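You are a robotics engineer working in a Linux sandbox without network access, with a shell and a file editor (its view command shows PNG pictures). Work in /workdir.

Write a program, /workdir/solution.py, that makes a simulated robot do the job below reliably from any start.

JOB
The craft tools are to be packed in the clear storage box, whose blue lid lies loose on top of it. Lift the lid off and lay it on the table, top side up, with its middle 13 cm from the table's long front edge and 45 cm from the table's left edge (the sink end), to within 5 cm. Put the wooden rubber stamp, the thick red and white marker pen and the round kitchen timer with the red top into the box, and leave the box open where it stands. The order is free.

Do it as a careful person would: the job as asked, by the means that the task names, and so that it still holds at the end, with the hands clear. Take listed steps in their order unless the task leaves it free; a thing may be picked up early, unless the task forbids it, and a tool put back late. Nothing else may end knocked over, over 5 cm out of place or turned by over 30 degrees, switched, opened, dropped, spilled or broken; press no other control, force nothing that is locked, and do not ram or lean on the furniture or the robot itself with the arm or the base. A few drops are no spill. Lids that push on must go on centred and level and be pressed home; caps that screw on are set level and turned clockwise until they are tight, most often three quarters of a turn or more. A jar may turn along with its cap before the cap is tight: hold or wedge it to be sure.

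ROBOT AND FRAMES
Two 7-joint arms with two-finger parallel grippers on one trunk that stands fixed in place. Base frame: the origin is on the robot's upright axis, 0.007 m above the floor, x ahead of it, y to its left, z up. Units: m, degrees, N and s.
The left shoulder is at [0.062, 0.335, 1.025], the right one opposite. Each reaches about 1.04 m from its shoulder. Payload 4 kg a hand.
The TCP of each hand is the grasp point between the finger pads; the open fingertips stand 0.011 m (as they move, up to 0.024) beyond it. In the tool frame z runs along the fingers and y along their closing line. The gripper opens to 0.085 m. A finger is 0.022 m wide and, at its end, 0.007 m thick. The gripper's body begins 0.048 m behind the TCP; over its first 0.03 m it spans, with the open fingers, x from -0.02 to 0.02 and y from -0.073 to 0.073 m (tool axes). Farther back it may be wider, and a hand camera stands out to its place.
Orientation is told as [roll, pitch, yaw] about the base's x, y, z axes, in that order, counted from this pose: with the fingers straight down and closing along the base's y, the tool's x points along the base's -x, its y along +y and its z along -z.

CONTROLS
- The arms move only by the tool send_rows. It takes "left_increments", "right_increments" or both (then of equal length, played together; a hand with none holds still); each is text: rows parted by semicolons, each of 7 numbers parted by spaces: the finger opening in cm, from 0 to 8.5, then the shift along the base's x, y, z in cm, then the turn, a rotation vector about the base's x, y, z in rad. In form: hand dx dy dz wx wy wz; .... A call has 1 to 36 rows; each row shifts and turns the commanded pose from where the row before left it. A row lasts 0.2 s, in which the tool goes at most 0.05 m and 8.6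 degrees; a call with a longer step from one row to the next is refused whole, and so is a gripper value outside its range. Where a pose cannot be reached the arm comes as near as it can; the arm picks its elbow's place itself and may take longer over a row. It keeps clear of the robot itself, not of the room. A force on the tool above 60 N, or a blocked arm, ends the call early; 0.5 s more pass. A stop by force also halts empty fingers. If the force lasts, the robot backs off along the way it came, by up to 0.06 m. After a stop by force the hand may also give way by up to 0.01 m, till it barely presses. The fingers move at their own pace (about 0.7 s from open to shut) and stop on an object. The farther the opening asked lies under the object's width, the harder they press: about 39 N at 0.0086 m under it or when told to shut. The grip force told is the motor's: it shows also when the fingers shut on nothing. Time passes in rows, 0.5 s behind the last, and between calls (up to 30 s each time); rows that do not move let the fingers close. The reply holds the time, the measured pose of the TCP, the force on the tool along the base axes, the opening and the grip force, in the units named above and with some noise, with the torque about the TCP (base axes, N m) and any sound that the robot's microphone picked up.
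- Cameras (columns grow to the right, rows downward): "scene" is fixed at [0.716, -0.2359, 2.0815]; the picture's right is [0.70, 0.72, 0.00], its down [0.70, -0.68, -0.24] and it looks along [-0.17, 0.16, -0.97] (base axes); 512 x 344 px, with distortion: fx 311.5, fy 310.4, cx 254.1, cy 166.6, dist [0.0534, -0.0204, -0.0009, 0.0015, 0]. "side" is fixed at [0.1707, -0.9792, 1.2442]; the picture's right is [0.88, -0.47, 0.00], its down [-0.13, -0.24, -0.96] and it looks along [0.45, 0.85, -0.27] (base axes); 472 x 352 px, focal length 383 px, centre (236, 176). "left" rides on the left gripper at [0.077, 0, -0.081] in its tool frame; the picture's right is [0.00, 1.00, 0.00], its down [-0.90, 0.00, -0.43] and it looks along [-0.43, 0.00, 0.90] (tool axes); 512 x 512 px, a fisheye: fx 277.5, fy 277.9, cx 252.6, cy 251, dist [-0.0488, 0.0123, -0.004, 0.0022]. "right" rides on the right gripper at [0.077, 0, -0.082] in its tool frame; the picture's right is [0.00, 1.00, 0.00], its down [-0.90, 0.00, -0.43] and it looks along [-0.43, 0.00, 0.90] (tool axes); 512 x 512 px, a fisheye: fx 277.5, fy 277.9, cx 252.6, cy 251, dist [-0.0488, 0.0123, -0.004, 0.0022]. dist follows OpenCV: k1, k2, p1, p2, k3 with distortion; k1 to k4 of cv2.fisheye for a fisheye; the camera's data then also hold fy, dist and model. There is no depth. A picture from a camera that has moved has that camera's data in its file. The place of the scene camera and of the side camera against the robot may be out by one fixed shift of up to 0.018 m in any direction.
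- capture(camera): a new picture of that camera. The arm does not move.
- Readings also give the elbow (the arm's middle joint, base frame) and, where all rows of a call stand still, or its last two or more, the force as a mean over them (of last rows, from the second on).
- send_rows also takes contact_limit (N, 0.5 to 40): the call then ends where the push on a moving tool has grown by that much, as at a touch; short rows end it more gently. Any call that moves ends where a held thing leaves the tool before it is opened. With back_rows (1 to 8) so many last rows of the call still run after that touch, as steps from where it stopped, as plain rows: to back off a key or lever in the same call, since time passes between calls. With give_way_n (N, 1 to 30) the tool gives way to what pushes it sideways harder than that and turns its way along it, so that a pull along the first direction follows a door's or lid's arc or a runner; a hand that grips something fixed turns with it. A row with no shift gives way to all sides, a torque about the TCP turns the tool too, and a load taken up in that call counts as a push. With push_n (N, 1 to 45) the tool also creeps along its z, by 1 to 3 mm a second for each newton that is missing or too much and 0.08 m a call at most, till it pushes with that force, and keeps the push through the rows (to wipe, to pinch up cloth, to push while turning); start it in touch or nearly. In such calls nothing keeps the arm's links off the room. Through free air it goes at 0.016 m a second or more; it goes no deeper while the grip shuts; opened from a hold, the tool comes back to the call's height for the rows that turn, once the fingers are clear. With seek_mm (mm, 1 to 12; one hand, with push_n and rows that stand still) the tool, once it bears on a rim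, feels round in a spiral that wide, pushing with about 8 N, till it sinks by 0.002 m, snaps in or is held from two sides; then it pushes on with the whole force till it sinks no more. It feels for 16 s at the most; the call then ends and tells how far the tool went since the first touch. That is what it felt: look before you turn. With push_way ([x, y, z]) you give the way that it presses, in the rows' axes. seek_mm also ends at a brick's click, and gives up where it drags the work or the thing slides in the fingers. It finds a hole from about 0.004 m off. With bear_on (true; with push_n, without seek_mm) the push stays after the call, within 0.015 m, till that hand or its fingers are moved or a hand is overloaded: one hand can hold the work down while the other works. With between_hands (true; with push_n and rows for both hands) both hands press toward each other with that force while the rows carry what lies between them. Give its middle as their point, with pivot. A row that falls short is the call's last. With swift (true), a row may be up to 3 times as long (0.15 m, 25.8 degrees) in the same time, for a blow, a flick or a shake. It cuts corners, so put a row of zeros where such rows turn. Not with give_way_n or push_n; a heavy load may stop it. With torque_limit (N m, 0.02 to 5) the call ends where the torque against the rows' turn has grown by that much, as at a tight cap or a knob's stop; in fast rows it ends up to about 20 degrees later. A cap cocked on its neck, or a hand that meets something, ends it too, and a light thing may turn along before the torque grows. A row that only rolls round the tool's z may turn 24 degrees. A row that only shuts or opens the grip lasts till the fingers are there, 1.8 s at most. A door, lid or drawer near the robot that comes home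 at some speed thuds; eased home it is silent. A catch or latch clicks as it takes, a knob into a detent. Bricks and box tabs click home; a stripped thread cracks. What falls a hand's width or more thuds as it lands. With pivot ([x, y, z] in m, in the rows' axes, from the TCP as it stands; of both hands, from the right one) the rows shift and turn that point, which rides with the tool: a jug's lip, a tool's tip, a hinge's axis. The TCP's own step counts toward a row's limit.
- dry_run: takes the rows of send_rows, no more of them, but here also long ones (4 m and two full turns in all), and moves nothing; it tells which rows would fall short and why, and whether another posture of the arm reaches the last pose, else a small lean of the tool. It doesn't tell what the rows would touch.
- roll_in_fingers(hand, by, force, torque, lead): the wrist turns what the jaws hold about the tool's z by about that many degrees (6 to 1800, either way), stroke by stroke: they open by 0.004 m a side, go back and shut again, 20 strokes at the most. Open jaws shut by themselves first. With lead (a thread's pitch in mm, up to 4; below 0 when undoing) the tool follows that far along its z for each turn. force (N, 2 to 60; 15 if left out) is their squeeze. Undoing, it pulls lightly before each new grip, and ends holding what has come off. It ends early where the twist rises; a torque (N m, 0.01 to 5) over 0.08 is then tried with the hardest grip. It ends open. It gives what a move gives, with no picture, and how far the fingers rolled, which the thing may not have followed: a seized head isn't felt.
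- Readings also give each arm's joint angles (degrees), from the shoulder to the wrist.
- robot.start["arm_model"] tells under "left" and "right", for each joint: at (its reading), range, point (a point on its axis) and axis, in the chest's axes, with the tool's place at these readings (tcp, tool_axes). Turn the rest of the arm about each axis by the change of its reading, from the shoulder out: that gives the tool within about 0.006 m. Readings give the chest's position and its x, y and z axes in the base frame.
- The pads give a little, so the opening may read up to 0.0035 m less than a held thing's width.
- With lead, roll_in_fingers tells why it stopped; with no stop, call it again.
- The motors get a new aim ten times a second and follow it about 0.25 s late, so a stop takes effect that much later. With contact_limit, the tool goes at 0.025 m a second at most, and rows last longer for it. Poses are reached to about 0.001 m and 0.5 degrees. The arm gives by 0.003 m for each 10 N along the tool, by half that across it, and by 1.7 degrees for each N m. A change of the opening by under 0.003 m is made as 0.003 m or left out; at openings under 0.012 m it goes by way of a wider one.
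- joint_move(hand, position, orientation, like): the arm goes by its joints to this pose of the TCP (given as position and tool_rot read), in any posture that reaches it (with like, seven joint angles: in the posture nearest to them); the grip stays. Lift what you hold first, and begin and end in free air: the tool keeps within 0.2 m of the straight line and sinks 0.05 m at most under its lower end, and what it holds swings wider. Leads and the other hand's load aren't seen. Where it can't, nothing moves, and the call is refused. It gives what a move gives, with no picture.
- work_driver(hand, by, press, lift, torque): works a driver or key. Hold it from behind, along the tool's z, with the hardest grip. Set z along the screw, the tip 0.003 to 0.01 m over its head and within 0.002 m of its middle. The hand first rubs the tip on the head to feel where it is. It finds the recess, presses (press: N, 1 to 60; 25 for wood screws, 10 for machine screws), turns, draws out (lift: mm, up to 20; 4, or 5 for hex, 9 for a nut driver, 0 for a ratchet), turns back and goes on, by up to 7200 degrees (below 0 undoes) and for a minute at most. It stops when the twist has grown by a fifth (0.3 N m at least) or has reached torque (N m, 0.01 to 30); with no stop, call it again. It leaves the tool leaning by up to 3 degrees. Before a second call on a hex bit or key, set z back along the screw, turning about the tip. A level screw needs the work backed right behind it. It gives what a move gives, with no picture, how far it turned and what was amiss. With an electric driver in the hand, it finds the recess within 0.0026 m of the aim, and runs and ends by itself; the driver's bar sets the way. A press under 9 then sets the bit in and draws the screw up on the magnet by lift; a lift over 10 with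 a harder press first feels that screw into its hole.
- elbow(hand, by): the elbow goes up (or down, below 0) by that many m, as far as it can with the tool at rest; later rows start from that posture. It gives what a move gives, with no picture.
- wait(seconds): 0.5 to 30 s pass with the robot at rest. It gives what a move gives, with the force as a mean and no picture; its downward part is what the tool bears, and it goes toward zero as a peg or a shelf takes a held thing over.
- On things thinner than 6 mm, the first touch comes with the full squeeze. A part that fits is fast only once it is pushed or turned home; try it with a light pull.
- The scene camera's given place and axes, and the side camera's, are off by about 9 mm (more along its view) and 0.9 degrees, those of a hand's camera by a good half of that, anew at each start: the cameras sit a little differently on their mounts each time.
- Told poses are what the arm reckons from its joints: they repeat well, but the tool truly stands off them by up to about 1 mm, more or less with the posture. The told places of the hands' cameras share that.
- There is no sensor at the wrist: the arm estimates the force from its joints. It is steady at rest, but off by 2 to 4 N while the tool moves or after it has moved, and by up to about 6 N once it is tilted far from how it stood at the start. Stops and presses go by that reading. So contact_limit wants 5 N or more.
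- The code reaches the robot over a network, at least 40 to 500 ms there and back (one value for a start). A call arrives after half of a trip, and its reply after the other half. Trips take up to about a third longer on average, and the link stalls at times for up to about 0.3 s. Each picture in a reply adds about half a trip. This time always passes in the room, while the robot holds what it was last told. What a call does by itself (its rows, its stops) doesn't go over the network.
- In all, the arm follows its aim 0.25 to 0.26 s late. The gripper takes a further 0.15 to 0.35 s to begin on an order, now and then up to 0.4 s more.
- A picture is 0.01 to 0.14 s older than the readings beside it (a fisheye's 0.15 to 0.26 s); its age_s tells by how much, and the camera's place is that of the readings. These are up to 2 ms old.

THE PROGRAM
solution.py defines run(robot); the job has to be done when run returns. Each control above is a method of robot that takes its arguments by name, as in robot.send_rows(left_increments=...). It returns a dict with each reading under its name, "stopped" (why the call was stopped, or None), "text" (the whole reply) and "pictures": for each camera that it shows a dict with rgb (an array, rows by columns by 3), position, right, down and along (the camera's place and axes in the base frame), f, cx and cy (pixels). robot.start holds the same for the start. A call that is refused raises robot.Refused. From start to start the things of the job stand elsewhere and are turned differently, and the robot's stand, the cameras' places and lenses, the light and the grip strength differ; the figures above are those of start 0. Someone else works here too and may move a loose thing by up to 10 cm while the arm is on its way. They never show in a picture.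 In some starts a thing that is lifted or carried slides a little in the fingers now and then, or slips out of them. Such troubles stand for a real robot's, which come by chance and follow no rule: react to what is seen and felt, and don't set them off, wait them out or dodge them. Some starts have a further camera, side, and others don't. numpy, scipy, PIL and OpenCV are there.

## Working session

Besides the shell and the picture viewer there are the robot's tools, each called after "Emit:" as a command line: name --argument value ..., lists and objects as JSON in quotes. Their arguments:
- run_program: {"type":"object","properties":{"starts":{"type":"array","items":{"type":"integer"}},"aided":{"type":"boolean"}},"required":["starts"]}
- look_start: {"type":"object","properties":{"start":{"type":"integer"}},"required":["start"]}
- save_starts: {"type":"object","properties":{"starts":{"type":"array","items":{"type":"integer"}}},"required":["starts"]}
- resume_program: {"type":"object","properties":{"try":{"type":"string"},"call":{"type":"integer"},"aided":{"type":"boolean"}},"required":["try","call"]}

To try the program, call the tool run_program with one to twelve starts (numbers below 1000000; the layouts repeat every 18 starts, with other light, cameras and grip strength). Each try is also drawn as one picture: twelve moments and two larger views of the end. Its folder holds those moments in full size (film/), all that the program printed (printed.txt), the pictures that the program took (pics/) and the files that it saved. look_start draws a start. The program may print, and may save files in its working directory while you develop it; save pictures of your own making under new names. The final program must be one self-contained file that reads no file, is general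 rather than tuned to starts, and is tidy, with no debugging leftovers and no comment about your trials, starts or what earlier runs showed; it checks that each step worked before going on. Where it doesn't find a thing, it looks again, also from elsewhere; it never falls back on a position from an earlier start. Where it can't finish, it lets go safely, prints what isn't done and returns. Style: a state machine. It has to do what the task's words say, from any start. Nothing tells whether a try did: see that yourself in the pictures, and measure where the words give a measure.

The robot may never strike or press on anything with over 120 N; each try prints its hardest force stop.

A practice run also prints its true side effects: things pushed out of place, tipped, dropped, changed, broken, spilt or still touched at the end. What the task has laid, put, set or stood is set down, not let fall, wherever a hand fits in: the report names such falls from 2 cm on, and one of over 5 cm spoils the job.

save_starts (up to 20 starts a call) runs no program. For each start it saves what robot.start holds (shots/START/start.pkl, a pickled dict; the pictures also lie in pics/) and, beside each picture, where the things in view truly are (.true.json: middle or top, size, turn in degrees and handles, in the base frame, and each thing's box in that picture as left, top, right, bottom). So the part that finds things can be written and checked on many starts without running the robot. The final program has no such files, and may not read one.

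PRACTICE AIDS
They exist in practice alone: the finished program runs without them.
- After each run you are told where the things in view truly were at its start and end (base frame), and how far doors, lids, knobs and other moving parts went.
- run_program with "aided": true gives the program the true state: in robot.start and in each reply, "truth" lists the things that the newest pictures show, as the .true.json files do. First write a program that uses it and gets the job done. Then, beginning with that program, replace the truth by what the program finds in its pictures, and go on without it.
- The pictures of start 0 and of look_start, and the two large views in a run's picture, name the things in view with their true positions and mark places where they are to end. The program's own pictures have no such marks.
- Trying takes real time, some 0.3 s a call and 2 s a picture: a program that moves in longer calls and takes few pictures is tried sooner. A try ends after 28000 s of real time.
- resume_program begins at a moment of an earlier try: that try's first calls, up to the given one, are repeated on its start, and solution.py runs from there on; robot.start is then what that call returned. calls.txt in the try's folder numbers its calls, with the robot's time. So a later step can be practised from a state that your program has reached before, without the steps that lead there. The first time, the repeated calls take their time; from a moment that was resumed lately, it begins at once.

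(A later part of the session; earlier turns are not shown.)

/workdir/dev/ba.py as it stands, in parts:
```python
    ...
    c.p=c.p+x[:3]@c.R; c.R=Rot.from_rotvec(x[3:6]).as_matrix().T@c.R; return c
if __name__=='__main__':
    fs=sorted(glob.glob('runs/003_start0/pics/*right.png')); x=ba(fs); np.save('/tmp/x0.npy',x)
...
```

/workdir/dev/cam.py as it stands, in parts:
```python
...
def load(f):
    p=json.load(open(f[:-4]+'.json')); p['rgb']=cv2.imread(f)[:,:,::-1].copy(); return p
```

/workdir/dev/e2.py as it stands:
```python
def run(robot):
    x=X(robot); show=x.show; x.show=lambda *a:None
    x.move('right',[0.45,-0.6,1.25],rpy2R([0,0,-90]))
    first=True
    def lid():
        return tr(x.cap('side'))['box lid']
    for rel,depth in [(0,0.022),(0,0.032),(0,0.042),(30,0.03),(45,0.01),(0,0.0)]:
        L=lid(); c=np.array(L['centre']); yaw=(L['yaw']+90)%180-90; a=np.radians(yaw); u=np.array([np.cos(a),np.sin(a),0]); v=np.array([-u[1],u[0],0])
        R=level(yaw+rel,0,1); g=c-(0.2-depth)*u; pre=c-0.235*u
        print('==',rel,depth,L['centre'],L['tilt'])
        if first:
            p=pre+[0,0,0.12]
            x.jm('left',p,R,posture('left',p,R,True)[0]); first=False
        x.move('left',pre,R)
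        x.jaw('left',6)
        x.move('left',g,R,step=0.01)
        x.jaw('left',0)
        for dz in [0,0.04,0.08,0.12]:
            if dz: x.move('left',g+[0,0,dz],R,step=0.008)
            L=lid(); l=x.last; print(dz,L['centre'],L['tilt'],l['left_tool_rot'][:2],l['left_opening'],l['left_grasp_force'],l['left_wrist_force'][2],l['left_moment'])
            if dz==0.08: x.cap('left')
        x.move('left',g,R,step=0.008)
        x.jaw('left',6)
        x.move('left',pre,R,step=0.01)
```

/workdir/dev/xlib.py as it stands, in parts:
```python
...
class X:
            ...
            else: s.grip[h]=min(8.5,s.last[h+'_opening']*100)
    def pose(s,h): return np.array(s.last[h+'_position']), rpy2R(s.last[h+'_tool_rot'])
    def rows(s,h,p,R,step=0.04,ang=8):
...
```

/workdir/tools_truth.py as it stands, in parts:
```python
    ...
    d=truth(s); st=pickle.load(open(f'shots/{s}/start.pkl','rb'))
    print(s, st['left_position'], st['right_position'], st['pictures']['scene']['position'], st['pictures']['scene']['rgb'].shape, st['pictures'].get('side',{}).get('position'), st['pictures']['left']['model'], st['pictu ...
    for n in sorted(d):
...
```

View /tmp/a.png

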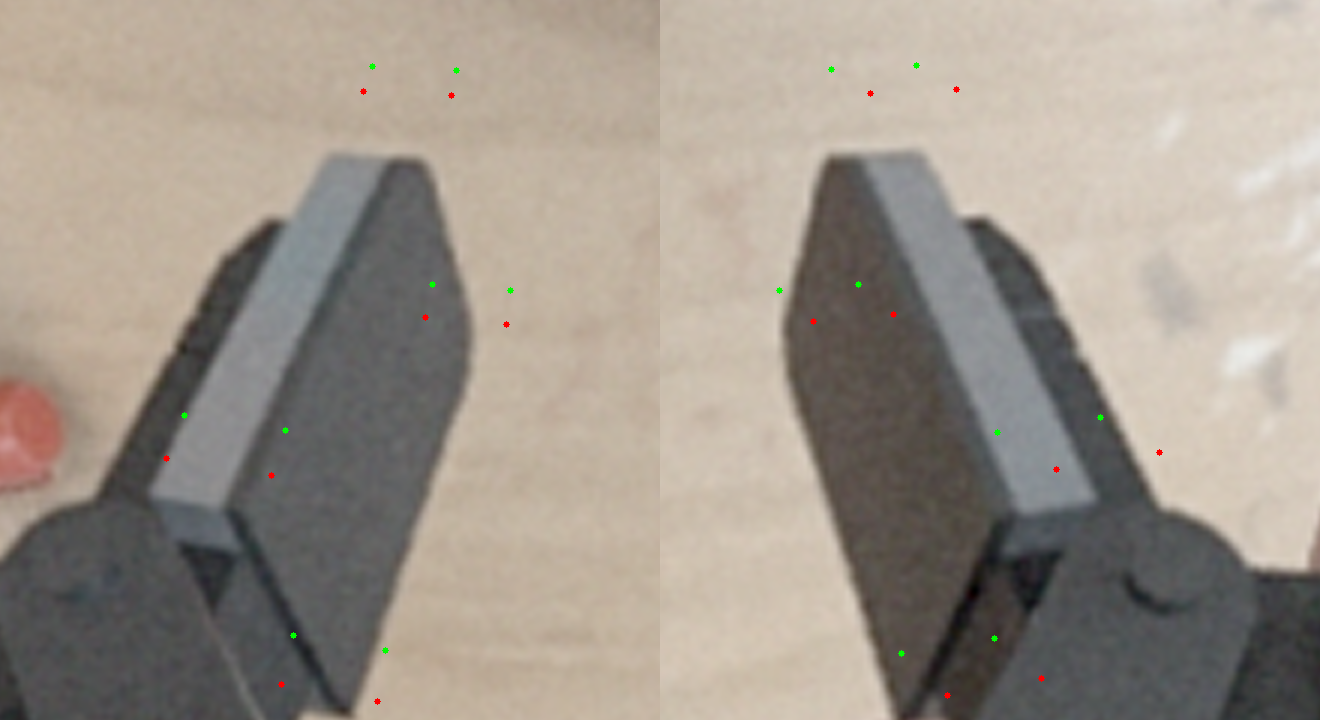

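```bash
mkdir -p /workdir/src && cd /workdir && cat > src/a_base.py <<'E'
"""Packs the stamp, the marker and the timer into the storage box.

The left hand takes the lid by its overhanging end and lays it on the table;
the right hand then sets the three tools down in the box, one at a time.
Everything is found by fitting known shapes to the pictures of the hand
cameras.  Lengths are in metres, angles in radians, places in the base frame.
"""
import itertools
from collections import namedtuple

import cv2
import numpy as np
from scipy import ndimage
from scipy.spatial.transform import Rotation

DEG = np.pi / 180
UP = np.array([0.0, 0.0, 1.0])


class Setback(Exception):
    """A step did not work out as planned."""


# ---------------------------------------------------------------- geometry

def turn(vector):
    """Rotation matrix of a rotation vector."""
    return Rotation.from_rotvec(vector).as_matrix()


def turn_between(start, end):
    """Rotation vector that leads from one orientation to another."""
    return Rotation.from_matrix(end @ start.T).as_rotvec()


def yawed(angle):
    """Rotation matrices about the upright, for one angle or many."""
    c, s = np.cos(angle), np.sin(angle)
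    o = np.zeros_like(c)
    return np.stack([c, -s, o, s, c, o, o, o, o + 1], -1).reshape(np.shape(c) + (3, 3))


def unit(vectors):
    return vectors / (np.linalg.norm(vectors, axis=-1, keepdims=True) + 1e-12)


def wrap(angle, period=2 * np.pi):
    return (angle + period / 2) % period - period / 2


def to_base(place, points):
    """Base coordinates of points given in the frame of a place (x, y, z, yaw)."""
    return np.asarray(points) @ yawed(place[3]).T + place[:3]


def to_local(place, points):
    return (np.asarray(points) - place[:3]) @ yawed(place[3])


def grid(*axes):
    """All combinations of the values of the axes, one in each row."""
    return np.stack(np.meshgrid(*axes, indexing="ij"), -1).reshape(-1, len(axes)).astype(float)


def spread(reach, step):
    """Evenly spaced values from -reach to reach."""
    count = int(round(reach / step))
    return np.arange(-count, count + 1) * step


def rectangle_distance(points, half_x, half_y, radius):
    """Signed distance, seen from above, to a rectangle with round corners."""
    dx = np.abs(points[..., 0]) - half_x + radius
    dy = np.abs(points[..., 1]) - half_y + radius
    return (np.hypot(np.maximum(dx, 0), np.maximum(dy, 0))
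            + np.minimum(np.maximum(dx, dy), 0) - radius)


def climb(score, start, steps, halvings=4):
    """Pattern search for the best parameters; score rates many rows at once."""
    best, steps = np.array(start, float), np.array(steps, float)
    moves = grid(*[(0, -1, 1) if step else (0,) for step in steps])
    moves = moves[np.abs(moves).sum(1) <= 3]
    for _ in range(halvings + 1):
        for _ in range(8):
            values = score(best + moves * steps)
            best = best + moves[values.argmax()] * steps
            if values.argmax() == 0:
                break
        steps /= 2
    return best, float(values.max())


# ------------------------------------------------------- the robot's build

Pose = namedtuple("Pose", "point axes")

FINGERS_DOWN = np.diag([-1.0, 1.0, -1.0])
SIDE = {"left": 1, "right": -1}
SHOULDER = {hand: np.array([0.06, 0.33 * side, 1.025]) for hand, side in SIDE.items()}
UPPER_ARM, FOREARM, HAND_LENGTH = 0.421, 0.314, 0.310
FULL_REACH = 0.712
WIDE_OPEN = 0.085


def tip_length(opening):
    """How far the fingertips stand beyond the TCP."""
    return np.interp(opening, [0, 0.02, 0.04, 0.06, 0.075, 0.085],
                     [0.024, 0.0237, 0.022, 0.0185, 0.0145, 0.011])


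def finger_balls(opening):
    """Balls (x, y, z, radius in the tool frame) that cover fingers and palm."""
    tip, half = tip_length(opening), opening / 2
    balls = [(0, y, -0.070, 0.022) for y in (-0.022, 0, 0.022)]
    for side in (-1, 1):
        balls += [(x, side * (half + 0.004), tip - back, 0.006)
                  for x in (-0.006, 0.006) for back in (0.004, 0.012, 0.020, 0.028)]
        balls += [(0, side * (half + 0.008), tip - 0.040, 0.015),
                  (0, side * (half + 0.020), tip - 0.058, 0.014),
                  (0, side * (half + 0.012) / 2, -0.055, 0.020),
                  (0, side * (half / 2 + 0.040), -0.068, 0.014)]
    return np.array(balls + [(0, 0, -0.105, 0.044)])


def hand_balls(opening):
    """Balls that cover the whole hand, with its camera, up to the wrist."""
    camera = [(0.083, y, -0.094, 0.024) for y in (-0.008, 0.008)] + [(0.058, 0, -0.125, 0.024)]
    collar = [(0.052, y, -0.162, 0.022) for y in (-0.028, 0, 0.028)]
    wrist = [(0, 0, z, 0.045) for z in np.arange(-0.13, -0.28, -0.025)]
    joint = [(0, 0, -HAND_LENGTH, 0.06)]
    return np.vstack([finger_balls(opening), camera, collar, wrist, joint])


def wrist_of(pose):
    return pose.point - HAND_LENGTH * pose.axes[..., 2]


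def downward(spin, tilt=0.0, sway=0.0):
    """Fingers down, the camera toward spin; tilt swings the fingers toward that side."""
    return yawed(spin) @ turn([sway, 0, 0]) @ turn([0, -tilt, 0]) @ np.diag([1.0, -1.0, -1.0])


def level(heading, dip=0.0):
    """Fingers level, one above the other, with the camera on their left."""
    return yawed(heading) @ turn([0, dip, 0]) @ np.array([[0.0, 0, 1], [1, 0, 0], [0, 1, 0]])


def posture(hand, pose, wrist_back=False):
    """Joint angles that reach a pose with the elbow up."""
    wrist = wrist_of(pose) - SHOULDER[hand]
    bearing = np.arctan2(wrist[1], wrist[0])
    cosine = (wrist @ wrist - UPPER_ARM ** 2 - FOREARM ** 2) / (2 * UPPER_ARM * FOREARM)
    elbow = np.arccos(np.clip(cosine, -1, 1))
    lift = (np.arctan2(np.hypot(*wrist[:2]), wrist[2])
            - np.arctan2(FOREARM * np.sin(elbow), UPPER_ARM + FOREARM * np.cos(elbow)))
    rest = (yawed(bearing) @ turn([0, lift + elbow, 0])).T @ pose.axes @ yawed(np.pi)
    sign = -1 if wrist_back else 1
    twist = np.arctan2(sign * rest[1, 2], sign * rest[0, 2])
    bend = sign * np.arccos(np.clip(rest[2, 2], -1, 1))
    roll = np.arctan2(sign * rest[2, 1], -sign * rest[2, 0])
    side = SIDE[hand]
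    return np.array([-side * bearing, lift, 0, elbow, side * twist, bend, side * roll])


def leaned_to_reach(hand, pose):
    """The pose (or many), leaning toward the shoulder as far as the arm needs to get there."""
    line = pose.point - SHOULDER[hand]
    far = np.linalg.norm(line, axis=-1)
    reach = FULL_REACH - 0.1 * np.clip(pose.point[..., 2] - 0.95, 0, 0.3)
    allowed = np.arccos(np.clip(
        (far ** 2 + HAND_LENGTH ** 2 - reach ** 2) / (2 * far * HAND_LENGTH), -1, 1))
    fingers = pose.axes[..., 2]
    excess = np.arccos(np.clip((fingers * unit(line)).sum(-1), -1, 1)) - allowed
    lean = unit(np.cross(fingers, line)) * np.maximum(excess, 0)[..., None]
    return Pose(pose.point, turn(lean) @ pose.axes)


E
cat > src/b_view.py <<'E'
# ---------------------------------------------------------------- pictures

class View:
    """One picture, with its camera and with maps of its edges and colours."""

    def __init__(self, picture, mount=np.zeros(4), tool=None, opening=WIDE_OPEN):
        told = np.array([picture["right"], picture["down"], picture["along"]], float)
        self.eye = np.array(picture["position"], float) + mount[:3] @ told
        self.axes = yawed(mount[3]).T @ told
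        self.focal = np.array([picture["f"], picture.get("fy", picture["f"])])
        self.centre = np.array([picture["cx"], picture["cy"]])
        self.fisheye = picture.get("model") == "fisheye"
        dist = list(picture.get("dist", [0] * 5))
        self.lens = dist[::-1] + [1] if self.fisheye else [dist[4], dist[1], dist[0], 1]
        self.tool, self.opening = tool, opening
        self.rgb = np.asarray(picture["rgb"])
        self.clear = self._clear_pixels()
        self.tone = np.log(cv2.GaussianBlur(self.rgb.astype(np.float32), (0, 0), 0.9) + 12)
        self._edges = {0: self._edge_field()}

    def _clear_pixels(self):
        """Where the picture shows the room, and not the lens's rim or the own fingers."""
        rows, columns = self.rgb.shape[:2]
        pixels = np.stack(np.meshgrid(np.arange(columns), np.arange(rows)), -1)
        clear = np.zeros((rows, columns), bool)
        clear[2:-2, 2:-2] = True
        if self.fisheye:
            clear &= np.linalg.norm((pixels - self.centre) / self.focal, axis=-1) < 1.03
        if self.tool is not None:
            rays = self.rays(pixels)
            for ball in finger_balls(self.opening):
                line = self.tool.point + self.tool.axes @ ball[:3] - self.eye
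                clear &= rays @ line < np.sqrt(line @ line - (ball[3] + 0.002) ** 2)
        return clear

    def _edge_field(self):
        """Edge strength (0 to 1) and twice the edge normal's angle, as complex numbers."""
        slope = cv2.Scharr(self.tone, cv2.CV_32F, 1, 0) + 1j * cv2.Scharr(self.tone, cv2.CV_32F, 0, 1)
        power = (np.abs(slope / 32) ** 2).mean(-1)
        grain = max(4 * np.percentile(power[self.clear], 40), 0.008 ** 2)
        return ((slope / 32) ** 2).mean(-1) / (power + grain) * self.clear

    def project(self, points):
        seen = (points - self.eye) @ self.axes.T
        aside = np.hypot(seen[..., 0], seen[..., 1]) + 1e-12
        angle = np.arctan2(aside, seen[..., 2])
        size = angle if self.fisheye else np.tan(np.minimum(angle, 1.5))
        size = size * np.polyval(self.lens, np.minimum(size ** 2, 1.5))
        return seen[..., :2] * (size / aside)[..., None] * self.focal + self.centre

    def rays(self, pixels):
        offset = (np.asarray(pixels, float) - self.centre) / self.focal
        size = shown = np.linalg.norm(offset, axis=-1, keepdims=True) + 1e-12
        for _ in range(4):
            size = shown / np.polyval(self.lens, np.minimum(size ** 2, 1.5))
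        angle = size if self.fisheye else np.arctan(size)
        return np.concatenate([offset / shown * np.sin(angle), np.cos(angle)], -1) @ self.axes

    def on_plane(self, pixels, height):
        rays = self.rays(pixels)
        return self.eye + rays * (height - self.eye[2]) / np.minimum(rays[..., 2:], -1e-3)

    @staticmethod
    def _read(image, pixels):
        return ndimage.map_coordinates(image, [pixels[..., 1], pixels[..., 0]], order=1)

    def sample(self, image, points):
        """Values of a map of this picture at points of the room; 0 outside of it."""
        return self._read(np.asarray(image, np.float32), self.project(points))

    def edge_match(self, points, tangents, blur=0):
        """How well the picture has an edge along each tangent, from -1 to 1."""
        if blur not in self._edges:
            self._edges[blur] = ndimage.gaussian_filter(self._edges[0], blur)
        pixels = self.project(points)
        way = unit(self.project(points + 1e-4 * tangents) - pixels)
        return -(self._read(self._edges[blur], pixels) * (way[..., 0] - 1j * way[..., 1]) ** 2).real


def strokes(segments, count):
    """Points and tangents along straight segments, given by their ends."""
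    start, end = np.array(segments, float).transpose(1, 0, 2)[:, :, None]
    points = start + (end - start) * ((np.arange(count) + 0.5) / count)[:, None]
    return points.reshape(-1, 3), np.repeat(unit(end - start)[:, 0], count, 0)


E
cat > dev/t_mount.py <<'E'
import sys,glob,pickle,time
exec(open('src/a_base.py').read()+open('src/b_view.py').read())
np.set_printoptions(precision=1,suppress=True,linewidth=200)
def camera_mount(view,tip=0.011,th=0.0075,w=0.011):
    segs=[];inward=[]
    for s in (-1,1):
        i,o=s*view.opening/2,s*(view.opening/2+th)
        segs+=[((w,i,tip),(w,o,tip)),((w,i,tip),(-w,i,tip)),((-w,i,tip),(-w,i,tip-0.03)),((w,o,tip),(w,o,tip-0.009))]
        inward+=[(0,0,-1),(0,0,-1),(1,0,0),(0,-s*0.7,0)]
    pts,tan=strokes(segs,8); inward=np.repeat(inward,8,0)*0.0015
    pts=pts@view.tool.axes.T+view.tool.point; tan=tan@view.tool.axes.T; inward=inward@view.tool.axes.T
    grey=view.tone.mean(-1)
    def seen(m,p): return ((p-view.eye)@view.axes.T-m[:,None,:3])@yawed(m[:,3])@view.axes+view.eye
    def score(m,k=1):
        d=view.sample(grey,seen(m,pts-k*inward))-view.sample(grey,seen(m,pts+k*inward))
        return np.tanh(d/0.5).mean(1)
    g=grid(spread(0.016,0.002),spread(0.016,0.002),spread(0.015,0.003),[0])
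    m,_=climb(score,g[score(g,1.5).argmax()],[.001,.001,.001,0.01],1)
    return climb(lambda m:score(m,0.4),m,[.0004,.0004,.0004,0.004],2)
if __name__=='__main__':
  M=[]
  for f in sorted(glob.glob('shots/*/start.pkl')):
    st=pickle.load(open(f,'rb'))
    for h in ('left','right'):
        tool=Pose(np.array(st[h+'_position']),Rotation.from_euler('xyz',st[h+'_tool_rot'],degrees=True).as_matrix()@FINGERS_DOWN)
        v=View(st['pictures'][h],tool=tool,opening=st[h+'_opening']); m,s=camera_mount(v)
        M.append(np.r_[m*[1000,1000,1000,57.3],s*10,(v.eye-tool.point)@tool.axes*1000])
  M=np.array(M); print(M[:6]); print(M.mean(0),np.median(M,0),M.std(0),M.min(0),M.max(0),sep='\n')
E
time python3 dev/t_mount.py
```

```text
[[ -1.   -3.9   1.4   0.1   3.4  77.4   1.6 -80.9]
 [  2.8  -4.4  -0.2   0.2   3.9  76.   -0.6 -81.7]
 [ -1.4   2.5   7.8   0.1   3.9  77.    1.7 -80.8]
 [ -7.6  -3.8  -7.2  -0.2   3.2  75.8  -0.7 -81.3]
 [ -4.2  -2.6  -4.3  -0.2   3.4  77.1   1.8 -80.9]
 [  1.   -4.6   5.3  -0.1   4.3  76.1  -0.8 -81.6]]
[  0.   -1.7   0.1  -0.1   3.9  76.5   0.4 -81.2]
[  0.9  -1.6  -0.2   0.    3.9  76.5   0.4 -81.2]
[4.  3.  5.6 0.4 0.5 0.5 1.2 0.3]
[ -8.5  -7.4 -12.7  -1.2   2.6  75.7  -1.2 -81.7]
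[  6.4   4.4   9.9   1.    5.   77.4   1.9 -80.7]
real	0m5.693s
user	0m5.290s
sys	0m0.581s
```

```bash
cd /workdir && cat > dev/t_mount2.py <<'E'
exec(open('dev/t_mount.py').read().split("if __name__")[0])
ims=[]
for s,h in [(0,'right'),(1,'right'),(4,'right'),(5,'right')]:
    st=pickle.load(open(f'shots/{s}/start.pkl','rb'))
    tool=Pose(np.array(st[h+'_position']),Rotation.from_euler('xyz',st[h+'_tool_rot'],degrees=True).as_matrix()@FINGERS_DOWN)
    v=View(st['pictures'][h],tool=tool,opening=st[h+'_opening']); m,sc=camera_mount(v,tip=0.009); print(m*1000,sc)
    v=View(st['pictures'][h],m,tool,st[h+'_opening'])
    rgb=(255*(v.rgb/255.)**0.6).astype(np.uint8); rgb[v.clear^ndimage.binary_erosion(v.clear)]=(255,255,0)
    S=2; im=cv2.resize(rgb,None,fx=S,fy=S,interpolation=cv2.INTER_CUBIC)
    for p in grid((-.011,.011),(-.0502,-.0427,.0427,.0502),(0.009,-0.0285)):
        cv2.circle(im,tuple(((v.project(tool.point+tool.axes@p)+.5)*S).astype(int)),2,(0,255,0),-1)
    ims.append(im[270*S:450*S,70*S:440*S])
top=np.vstack([np.hstack(ims[:2]),np.hstack(ims[2:])])
ims=[]
for s,h in [(0,'right'),(2,'right'),(17,'left'),(14,'right')]:
    st=pickle.load(open(f'shots/{s}/start.pkl','rb'))
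    tool=Pose(np.array(st[h+'_position']),Rotation.from_euler('xyz',st[h+'_tool_rot'],degrees=True).as_matrix()@FINGERS_DOWN)
    v=View(st['pictures']['side']); S=3; im=cv2.resize(v.rgb,None,fx=S,fy=S,interpolation=cv2.INTER_CUBIC); mk=np.zeros(im.shape[:2],np.uint8)
    for b in hand_balls(0.085):
        p=tool.point+tool.axes@b[:3]; cv2.circle(mk,tuple(((v.project(p)+.5)*S).astype(int)),int(b[3]/((p-v.eye)@v.axes[2])*v.focal[0]*S),1,-1)
    im[(mk>0)^ndimage.binary_erosion(mk)]=(0,255,0)
    c=(v.project(tool.point)*S).astype(int); im=np.pad(im,((400,0),(200,200),(0,0)))
    ims.append(im[c[1]+60:c[1]+440,c[0]:c[0]+370])
cv2.imwrite('/tmp/a.png',np.vstack([top,np.hstack(ims)])[:,:,::-1])
E
python3 dev/t_mount2.py
```

```text
[ 2.8 -3.6 -2.   3. ] 0.3926486074924469
[-7.6 -3.  -9.  -3. ] 0.32009658217430115
[ 2.5 -0.7  4.6  0. ] 0.4900423586368561
[ -6.6   1.5 -12.2  -5. ] 0.3678560256958008
```

View /tmp/a.png

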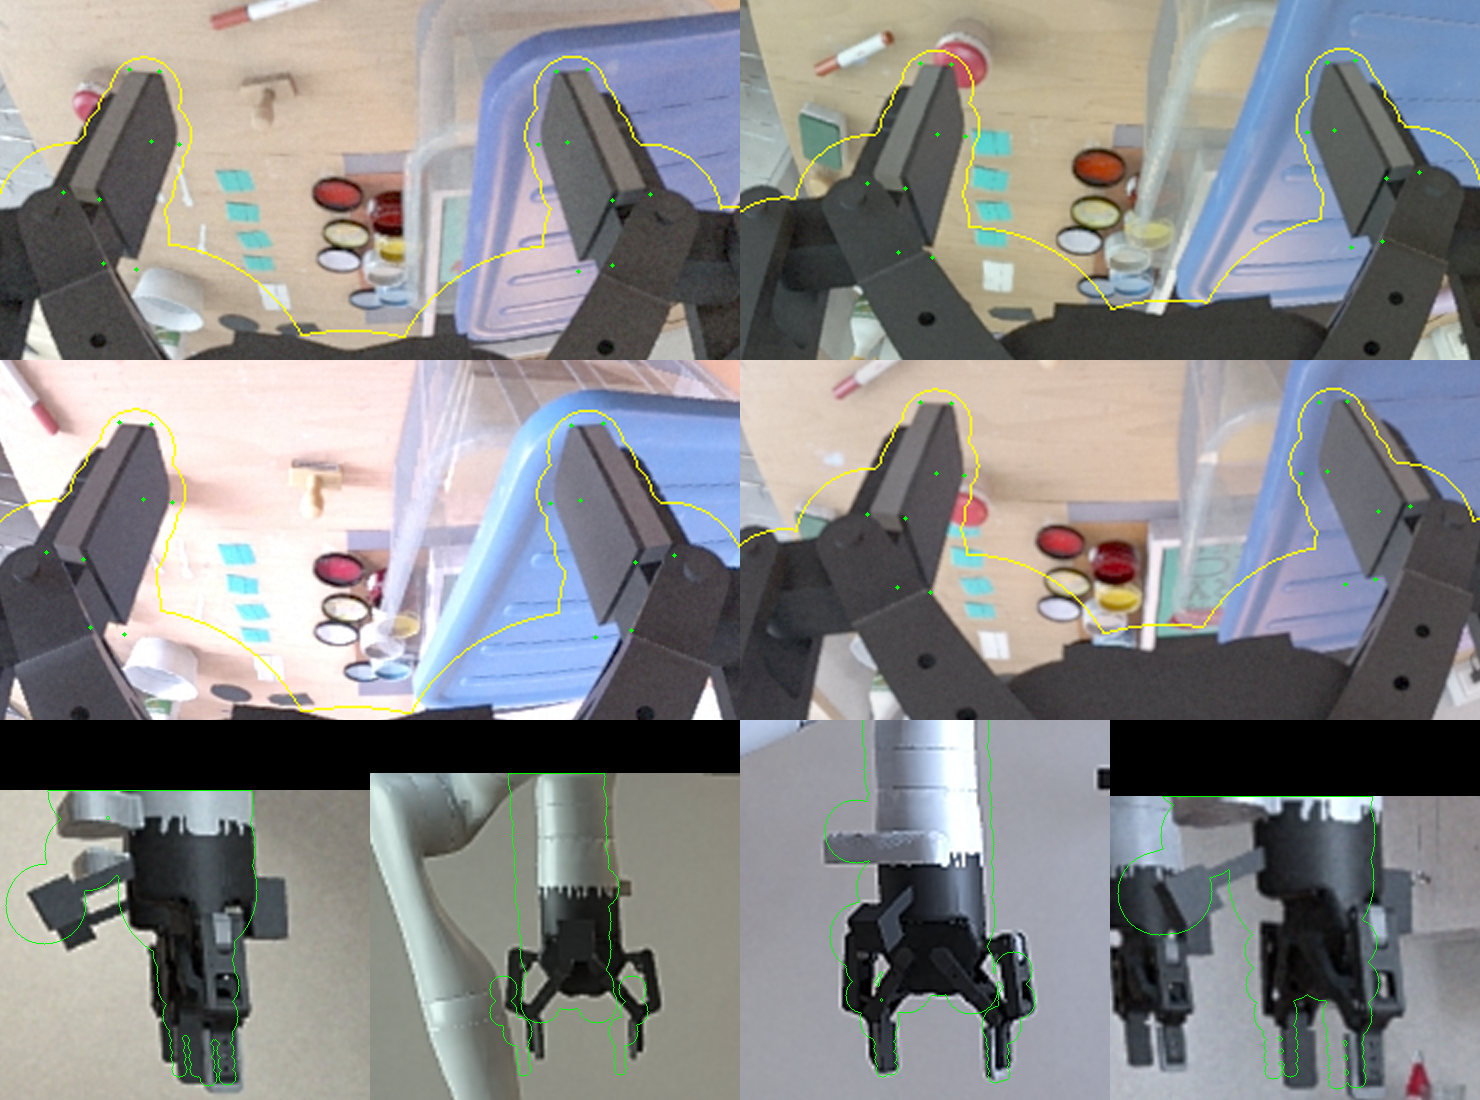

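```bash
cd /workdir && python3 - <<'E'
s=open('src/a_base.py').read()
s=s.replace("""                  (0, side * (half / 2 + 0.040), -0.068, 0.014)]""","""                  (0, side * (half / 2 + 0.040), -0.068, 0.014),
                  (0, side * 0.052, -0.088, 0.018)]""")
open('src/a_base.py','w').write(s)
E
cat > src/e_arm.py <<'E'
# -------------------------------------------------------------------- arms

class Arm:
    """Moves one arm and takes the pictures of its camera."""

    def __init__(self, robot, hand, readings):
        self.robot, self.hand, self.readings = robot, hand, readings
        self.asked_opening = WIDE_OPEN
        self.mount = np.zeros(4)

    @property
    def pose(self):
        angles = Rotation.from_euler("xyz", self.readings[self.hand + "_tool_rot"], degrees=True)
        return Pose(np.array(self.readings[self.hand + "_position"], float),
                    angles.as_matrix() @ FINGERS_DOWN)

    @property
    def opening(self):
        return self.readings[self.hand + "_opening"]

    @property
    def holding(self):
        return self.asked_opening == 0 and self.opening > 0.005

    def _rows(self, poses, step, swing):
        rows, last = [], self.pose
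        for pose in poses:
            shift, twist = pose.point - last.point, turn_between(last.axes, pose.axes)
            count = int(max(np.linalg.norm(shift) / step, np.linalg.norm(twist) / swing)) + 1
            rows += [np.r_[100 * shift, twist] / count] * count
            last = pose
        return rows

    def _increments(self, rows):
        lines = [" ".join("%.5f" % n for n in [100 * self.asked_opening, *row]) for row in rows]
        return {self.hand + "_increments": "; ".join(lines)}

    def _send(self, rows, **options):
        for first in range(0, len(rows), 36):
            reply = self.robot.send_rows(**self._increments(rows[first:first + 36]), **options)
            self.readings.update(reply)
            if reply["stopped"]:
                return reply["stopped"]
        return None

    def is_at(self, pose, slack=0.006):
        return (np.linalg.norm(self.pose.point - pose.point) < slack
                and np.linalg.norm(turn_between(self.pose.axes, pose.axes)) < 10 * slack)

    def can_follow(self, poses):
        reply = self.robot.dry_run(**self._increments(self._rows(poses, np.inf, np.inf)))
        return "fall short" not in reply["text"]

    def follow(self, poses, step=0.04, swing=8 * DEG, slack=0.02):
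        """Goes through the poses in free air and comes to rest at the last."""
        stopped = self._send(self._rows(poses, step, swing) + [np.zeros(6)])
        if stopped or not self.is_at(poses[-1], slack):
            raise Setback("the %s hand did not arrive: %s" % (self.hand, stopped or "out of reach"))

    def feel_along(self, poses, force=8):
        """Goes slowly through the poses; tells whether something stopped the hand."""
        return bool(self._send(self._rows(poses, 0.004, 2 * DEG), contact_limit=force))

    def swing_to(self, pose, wrist_back=False):
        """Goes by the joints to a pose high above the table, and brings the elbow up."""
        angles = Rotation.from_matrix(pose.axes @ FINGERS_DOWN).as_euler("xyz", degrees=True)
        self.readings.update(self.robot.joint_move(
            hand=self.hand, position=pose.point.tolist(), orientation=angles.tolist(),
            like=(posture(self.hand, pose, wrist_back) / DEG).tolist()))
        if not self.is_at(pose, 0.02):
            raise Setback("the %s arm did not get into its posture" % self.hand)

    def set_opening(self, opening):
        self.asked_opening = min(opening, WIDE_OPEN)
        self._send([np.zeros(6)] * 2)

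    def shot(self, picture=None):
        """A picture of the hand's camera, with the pose and the opening of the hand."""
        if picture is None:
            picture = self.robot.capture(camera=self.hand)["pictures"][self.hand]
        return dict(picture=picture, tool=self.pose, opening=self.opening)

    def look(self):
        return View(mount=self.mount, **self.shot())

    def way_to(self, goal):
        return way_between(self.hand, self.pose, goal)


def way_between(hand, start, goal, count=6):
    """Poses along a straight line; the hand spins so that its camera never faces the robot."""
    spins = [np.arctan2(pose.axes[1, 0], pose.axes[0, 0]) for pose in (start, goal)]
    leans = [turn_between(downward(spin), pose.axes) for spin, pose in zip(spins, (start, goal))]
    poses = []
    for part in np.arange(1, count) / count:
        point, spin, lean = [(1 - part) * a + part * b
                             for a, b in ((start.point, goal.point), spins, leans)]
        poses.append(leaned_to_reach(hand, Pose(point, turn(lean) @ downward(spin))))
    return poses + [goal]


def viewpoint(hand, eye, tilt=22 * DEG):
    """A pose from which the hand's camera looks down from about the given place."""
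    axes = downward(0.0, tilt)
    return leaned_to_reach(hand, Pose(np.array(eye) - axes @ [0.077, 0, -0.081], axes))


def raised(pose, height):
    """The same pose at another height."""
    return Pose(np.r_[pose.point[:2], height], pose.axes)


E
cat > src/f_plan.py <<'E'
# ------------------------------------------------------- plans for the lid

def wrist_room(pose):
    """How much room the left wrist has from the robot's own shoulders, post and plate."""
    wrist = wrist_of(pose)
    rooms = [np.linalg.norm(wrist - SHOULDER["left"]) - 0.26,
             np.linalg.norm(wrist[:2] - SHOULDER["right"][:2]) - 0.155,
             wrist[0] - np.interp(wrist[1], [-0.15, -0.11, 0.3, 0.5], [0.005, 0.03, 0.03, -0.3])]
    if wrist[2] < 0.88:
        rooms.append(max(wrist[0] - 0.21, wrist[1] - 0.53))
    return min(rooms)


def lid_hold(lid, aside, slant, depth):
    """The level hand at the lid's near end, with the TCP that deep past the edge."""
    return Pose(to_base(lid, [depth - LID_HALF[0], aside, LID_HEIGHT / 2]), level(lid[3] + slant))


def full_depth(slant):
    """The depth at which the lid's edge all but meets the palm; only then is it held level."""
    return 0.048 * np.cos(slant) - 0.02 * abs(np.sin(slant)) - 0.004


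def finger_depth(slant):
    """How far the fingertips reach past the lid's edge in a full grip."""
    return full_depth(slant) + 0.022 * np.cos(slant) + 0.011 * abs(np.sin(slant))


def with_wrist_room(pose):
    """The pose, turned about the upright by the least that gives the wrist room."""
    angles = sorted(spread(70 * DEG, DEG), key=abs)
    poses = [Pose(pose.point, yawed(angle) @ pose.axes) for angle in angles]
    return max(poses, key=lambda turned: min(wrist_room(turned), 0))


def choose_lid_hold(lid):
    """Where along the near end, and at what slant, the hand takes the lid."""
    def cost(choice):
        aside, slant = choice
        room = wrist_room(lid_hold(lid, aside, slant, full_depth(slant)))
        lever = aside * np.cos(slant) + 0.17 * np.sin(slant)
        return 100 * max(0.005 - room, 0) + abs(slant) + 8 * abs(lever)
    return min(grid(spread(0.07, 0.01), spread(40 * DEG, 2 * DEG)), key=cost)


def moved_along(pose, start, end):
    """The pose of a hand whose load has gone from one place to another."""
    return Pose(to_base(end, to_local(start, pose.point)), yawed(end[3] - start[3]) @ pose.axes)


def backed_off(pose):
    return Pose(pose.point - 0.085 * pose.axes[:, 2], pose.axes)


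def choose_lid_rest(table, box, lid, hold):
    """A place at the goal that leaves room for the lid, the lower finger and the wrist."""
    outline = rounded_rectangle(*LID_HALF, LID_CORNER)[0]

    def place(choice):
        return np.r_[to_base(table, LID_GOAL + [*choice[:2], 0]), table[3] + choice[2]]

    def cost(choice):
        pose = moved_along(hold, lid, place(choice))
        to_box = rectangle_distance(to_local(box, to_base(place(choice), outline)),
                                    *BOX_HALF, BOX_CORNER).min()
        to_table = -to_local(table, pose.point + 0.026 * pose.axes[:, 2])[0]
        room = min(wrist_room(pose), wrist_room(backed_off(pose)))
        lacks = np.maximum([0.035 - to_box, 0.02 - to_table, -room], 0)
        return lacks @ [3, 2, 10] + np.hypot(*choice[:2]) + 0.02 * abs(choice[2])

    choices = grid([-0.012, -0.02], [0, 0.008, 0.016, 0.024], np.arange(-60, -3, 2) * DEG)
    return place(min(choices, key=cost))


def way_round_shoulder(start, goal, count=12):
    """Poses of the level left hand on which its wrist passes in front of the shoulder."""
    poses, twist = [], turn_between(start.axes, goal.axes)
    for part in np.arange(1, count) / count:
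        axes = turn(part * twist) @ start.axes
        wrist = (1 - part) * wrist_of(start) + part * wrist_of(goal) - SHOULDER["left"]
        lacking = 0.27 ** 2 - wrist[1] ** 2 - wrist[2] ** 2
        if lacking > 0:
            wrist[0] = max(wrist[0], np.sqrt(lacking))
        poses.append(Pose(SHOULDER["left"] + wrist + HAND_LENGTH * axes[:, 2], axes))
    return poses + [goal]


# ----------------------------------------------------- plans for the tools

Approach = namedtuple("Approach", "cost room end near high")


def box_distance(box, points):
    """Distance to the walls and the rim of the box, from inside or outside."""
    local = to_local(box, points)
    height = local[..., 2]
    aside = rectangle_distance(local, *BOX_HALF, BOX_CORNER)
    inset = np.interp(height, [0, BOX_HEIGHT], BOX_WALL_INSET)
    wall = np.hypot(aside + inset, np.maximum(height - BOX_HEIGHT, 0)) - 0.004
    rim = np.hypot(aside + 0.007, height - BOX_HEIGHT + 0.008) - 0.010
    return np.minimum(wall, rim)


def free_room(poses, balls, box, others):
    """For each of many poses, the least gap from the balls to the box and the other things."""
    centres = poses.point[:, None] + balls[:, :3] @ poses.axes.transpose(0, 2, 1)
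    gaps = box_distance(box, centres)
    for thing in others:
        for ball in thing.balls():
            gaps = np.minimum(gaps, np.linalg.norm(centres - ball[:3], axis=-1) - ball[3])
    return (gaps - balls[:, 3]).min(1)


def best_approach(ends, costs, balls, box, others, drift):
    """The best of many end poses of the right hand, with a way down to it from above the rim."""
    wrists = wrist_of(ends) - SHOULDER["right"]
    spins = np.arctan2(ends.axes[:, 1, 0], ends.axes[:, 0, 0])
    rolls = np.abs(spins - np.arctan2(wrists[:, 1], wrists[:, 0]))
    usable = ((np.linalg.norm(wrists, axis=1) < FULL_REACH - 0.004)
              & (np.maximum(rolls, np.abs(spins)) < 150 * DEG))
    if not usable.any():
        return None
    ends = Pose(ends.point[usable], ends.axes[usable])
    near = ends.point + NEAR_HEIGHT * UP
    high = ends.point * [1, 1, 0] + drift + (box[2] + TRAVEL_HEIGHT) * UP
    points = [ends.point + (near - ends.point) * part for part in (0.33, 0.67, 1)]
    points += [near + (high - near) * part for part in np.arange(1, 7) / 6]
    way = [ends] + [leaned_to_reach("right", Pose(point, ends.axes)) for point in points]
    room = np.min([free_room(poses, balls, box, others) for poses in way], 0)
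    costs = costs[usable] + 0.1 * rolls[usable] + 4 * np.exp(-room / 0.01)
    best = costs.argmin()
    stops = [Pose(poses.point[best], poses.axes[best]) for poses in (way[0], way[3], way[-1])]
    return Approach(costs[best], room[best], *stops)


def grip_pose(thing, axes):
    """The pose in which the fingers, standing that way, close on the thing."""
    rest = thing.rest
    lowest = 0.011 * abs(axes[2, 0]) + (rest.width / 2 + 0.012) * abs(axes[2, 1])
    beyond = (rest.grip[2] - rest.tip_height - lowest) / -axes[2, 2]
    return Pose(to_base(thing.place, rest.grip) + (beyond - tip_length(rest.width)) * axes[:, 2], axes)


def plan_put(thing, hold, box, packed, coarse=False):
    """Where in the box the thing, taken in that pose, is set down."""
    balls = thing.balls()
    middle = np.r_[balls[:, :2].mean(0), thing.place[2]]
    balls[:, :3] = (balls[:, :3] - hold.point) @ hold.axes
    balls = np.vstack([balls, hand_balls(min(thing.rest.width + RELEASE_GAP, WIDE_OPEN))])
    fine = 1 if coarse else 2
    choices = grid(spread(0.04, 0.04 / fine), spread(0.08, 0.04 / fine), np.arange(0, 360, 20) * DEG)
    spots = to_base(box, np.c_[choices[:, :2], np.full(len(choices), BOX_FILLING)])
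    turns = yawed(choices[:, 2])
    ends = Pose(spots + turns @ (hold.point - middle), turns @ hold.axes)
    lying = spots[:, None] + (thing.balls()[:, :3] - middle) @ turns.transpose(0, 2, 1)
    outside = rectangle_distance(to_local(box, lying), *BOX_FLOOR_HALF, 0).max(1)
    costs = 60 * np.maximum(outside, 0) - 5 * np.abs(choices[:, 1]) * (len(packed) < 2)
    return best_approach(ends, costs, balls, box, packed, np.zeros(3))


def plan_take(thing, box, others, packed, leans=None):
    """How to take the thing so that it can also be set down in the box, and the lean for it."""
    rest = thing.rest
    spins = np.arange(0, 360, 10) * DEG if rest.any_way else thing.place[3] + np.array([0, np.pi])
    local = to_local(box, thing.place[:3])
    away = unit(np.r_[local[:2] - np.clip(local[:2], -0.8 * BOX_HALF, 0.8 * BOX_HALF), 0])
    drift = yawed(box[3]) @ away * max(0.13 - rectangle_distance(local, *BOX_HALF, BOX_CORNER), 0)
    plans = []
    for lean in leans or grid([0, 10, 20, 30, -10, -20], [0, -7, 7, -14, 14]) * DEG:
        ends = [grip_pose(thing, downward(spin, *lean)) for spin in spins]
        ends = Pose(*map(np.array, zip(*ends)))
        costs = np.full(len(spins), 1.5 * lean[0] ** 2 + 3 * abs(lean[1]) + 15 * lean[1] ** 2)
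        take = best_approach(ends, costs, hand_balls(rest.opening), box, others, drift)
        if take:
            plans.append((take, lean))
    best = None
    for take, lean in sorted(plans, key=lambda plan: plan[0].cost)[:4]:
        put = leans or plan_put(thing, take.end, box, packed, coarse=True)
        if put:
            take = take if leans else take._replace(cost=take.cost + put.cost)
            if best is None or take.cost < best[0].cost:
                best = take, lean
    return best


E
cat > dev/t_shape.py <<'E'
import sys; sys.path[:0]=['dev']
from cam import load
exec(open('src/a_base.py').read()+open('src/b_view.py').read())
m=np.array([0.0023,-0.0036,-0.002,0.003])
def crop(f,c,half,S):
    v=View(load(f),m); uv=v.project(np.array(c)).astype(int); im=np.pad(v.rgb,((half,half),(half,half),(0,0)))[uv[1]:uv[1]+2*half,uv[0]:uv[0]+2*half]
    return cv2.resize(im,None,fx=S,fy=S,interpolation=cv2.INTER_CUBIC)
def plane(f,c,u,w,nu=480,nw=480,res=0.00025):
    v=View(load(f),m); g=grid(np.arange(nw)-nw/2,np.arange(nu)-nu/2).reshape(nw,nu,2)*res
    P=np.array(c)+g[...,1:]*np.array(u)-g[...,:1]*np.array(w); px=v.project(P).astype(np.float32)
    im=cv2.remap(v.rgb,px[...,0],px[...,1],cv2.INTER_CUBIC); im=np.clip(im*1.3,0,255).astype(np.uint8)
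    for i in range(0,nw,40):
        for j in range(0,nu,40): im[i:i+2,j:j+2]=(0,255,0) if (i!=nw//2 and j!=nu//2) else (0,0,255)
    return im
d='runs/003_start0/pics/'
U=lambda a:yawed(a*DEG)[:,0]
ims=[plane(d+'015_right.png',[.657,-.308,.772+.02],U(103),U(193)),crop(d+'021_right.png',[.657,-.308,.805],60,4),crop(d+'026_right.png',[.672,-.531,.80],80,3)[::-1,::-1]]
im2=[plane(d+'021_right.png',[.544,-.3,.781],U(-71),U(19),640,480),plane(d+'008_right.png',[.672,-.531,.772+.055],U(0),U(90),400,480),plane(d+'008_right.png',[.657,-.308,.812],U(0),UP,400,480)]
cv2.imwrite('/tmp/a.png',np.vstack([np.hstack(ims),np.hstack(im2)])[:,:,::-1])
E
python3 dev/t_shape.py
```

```text
(no output)
```

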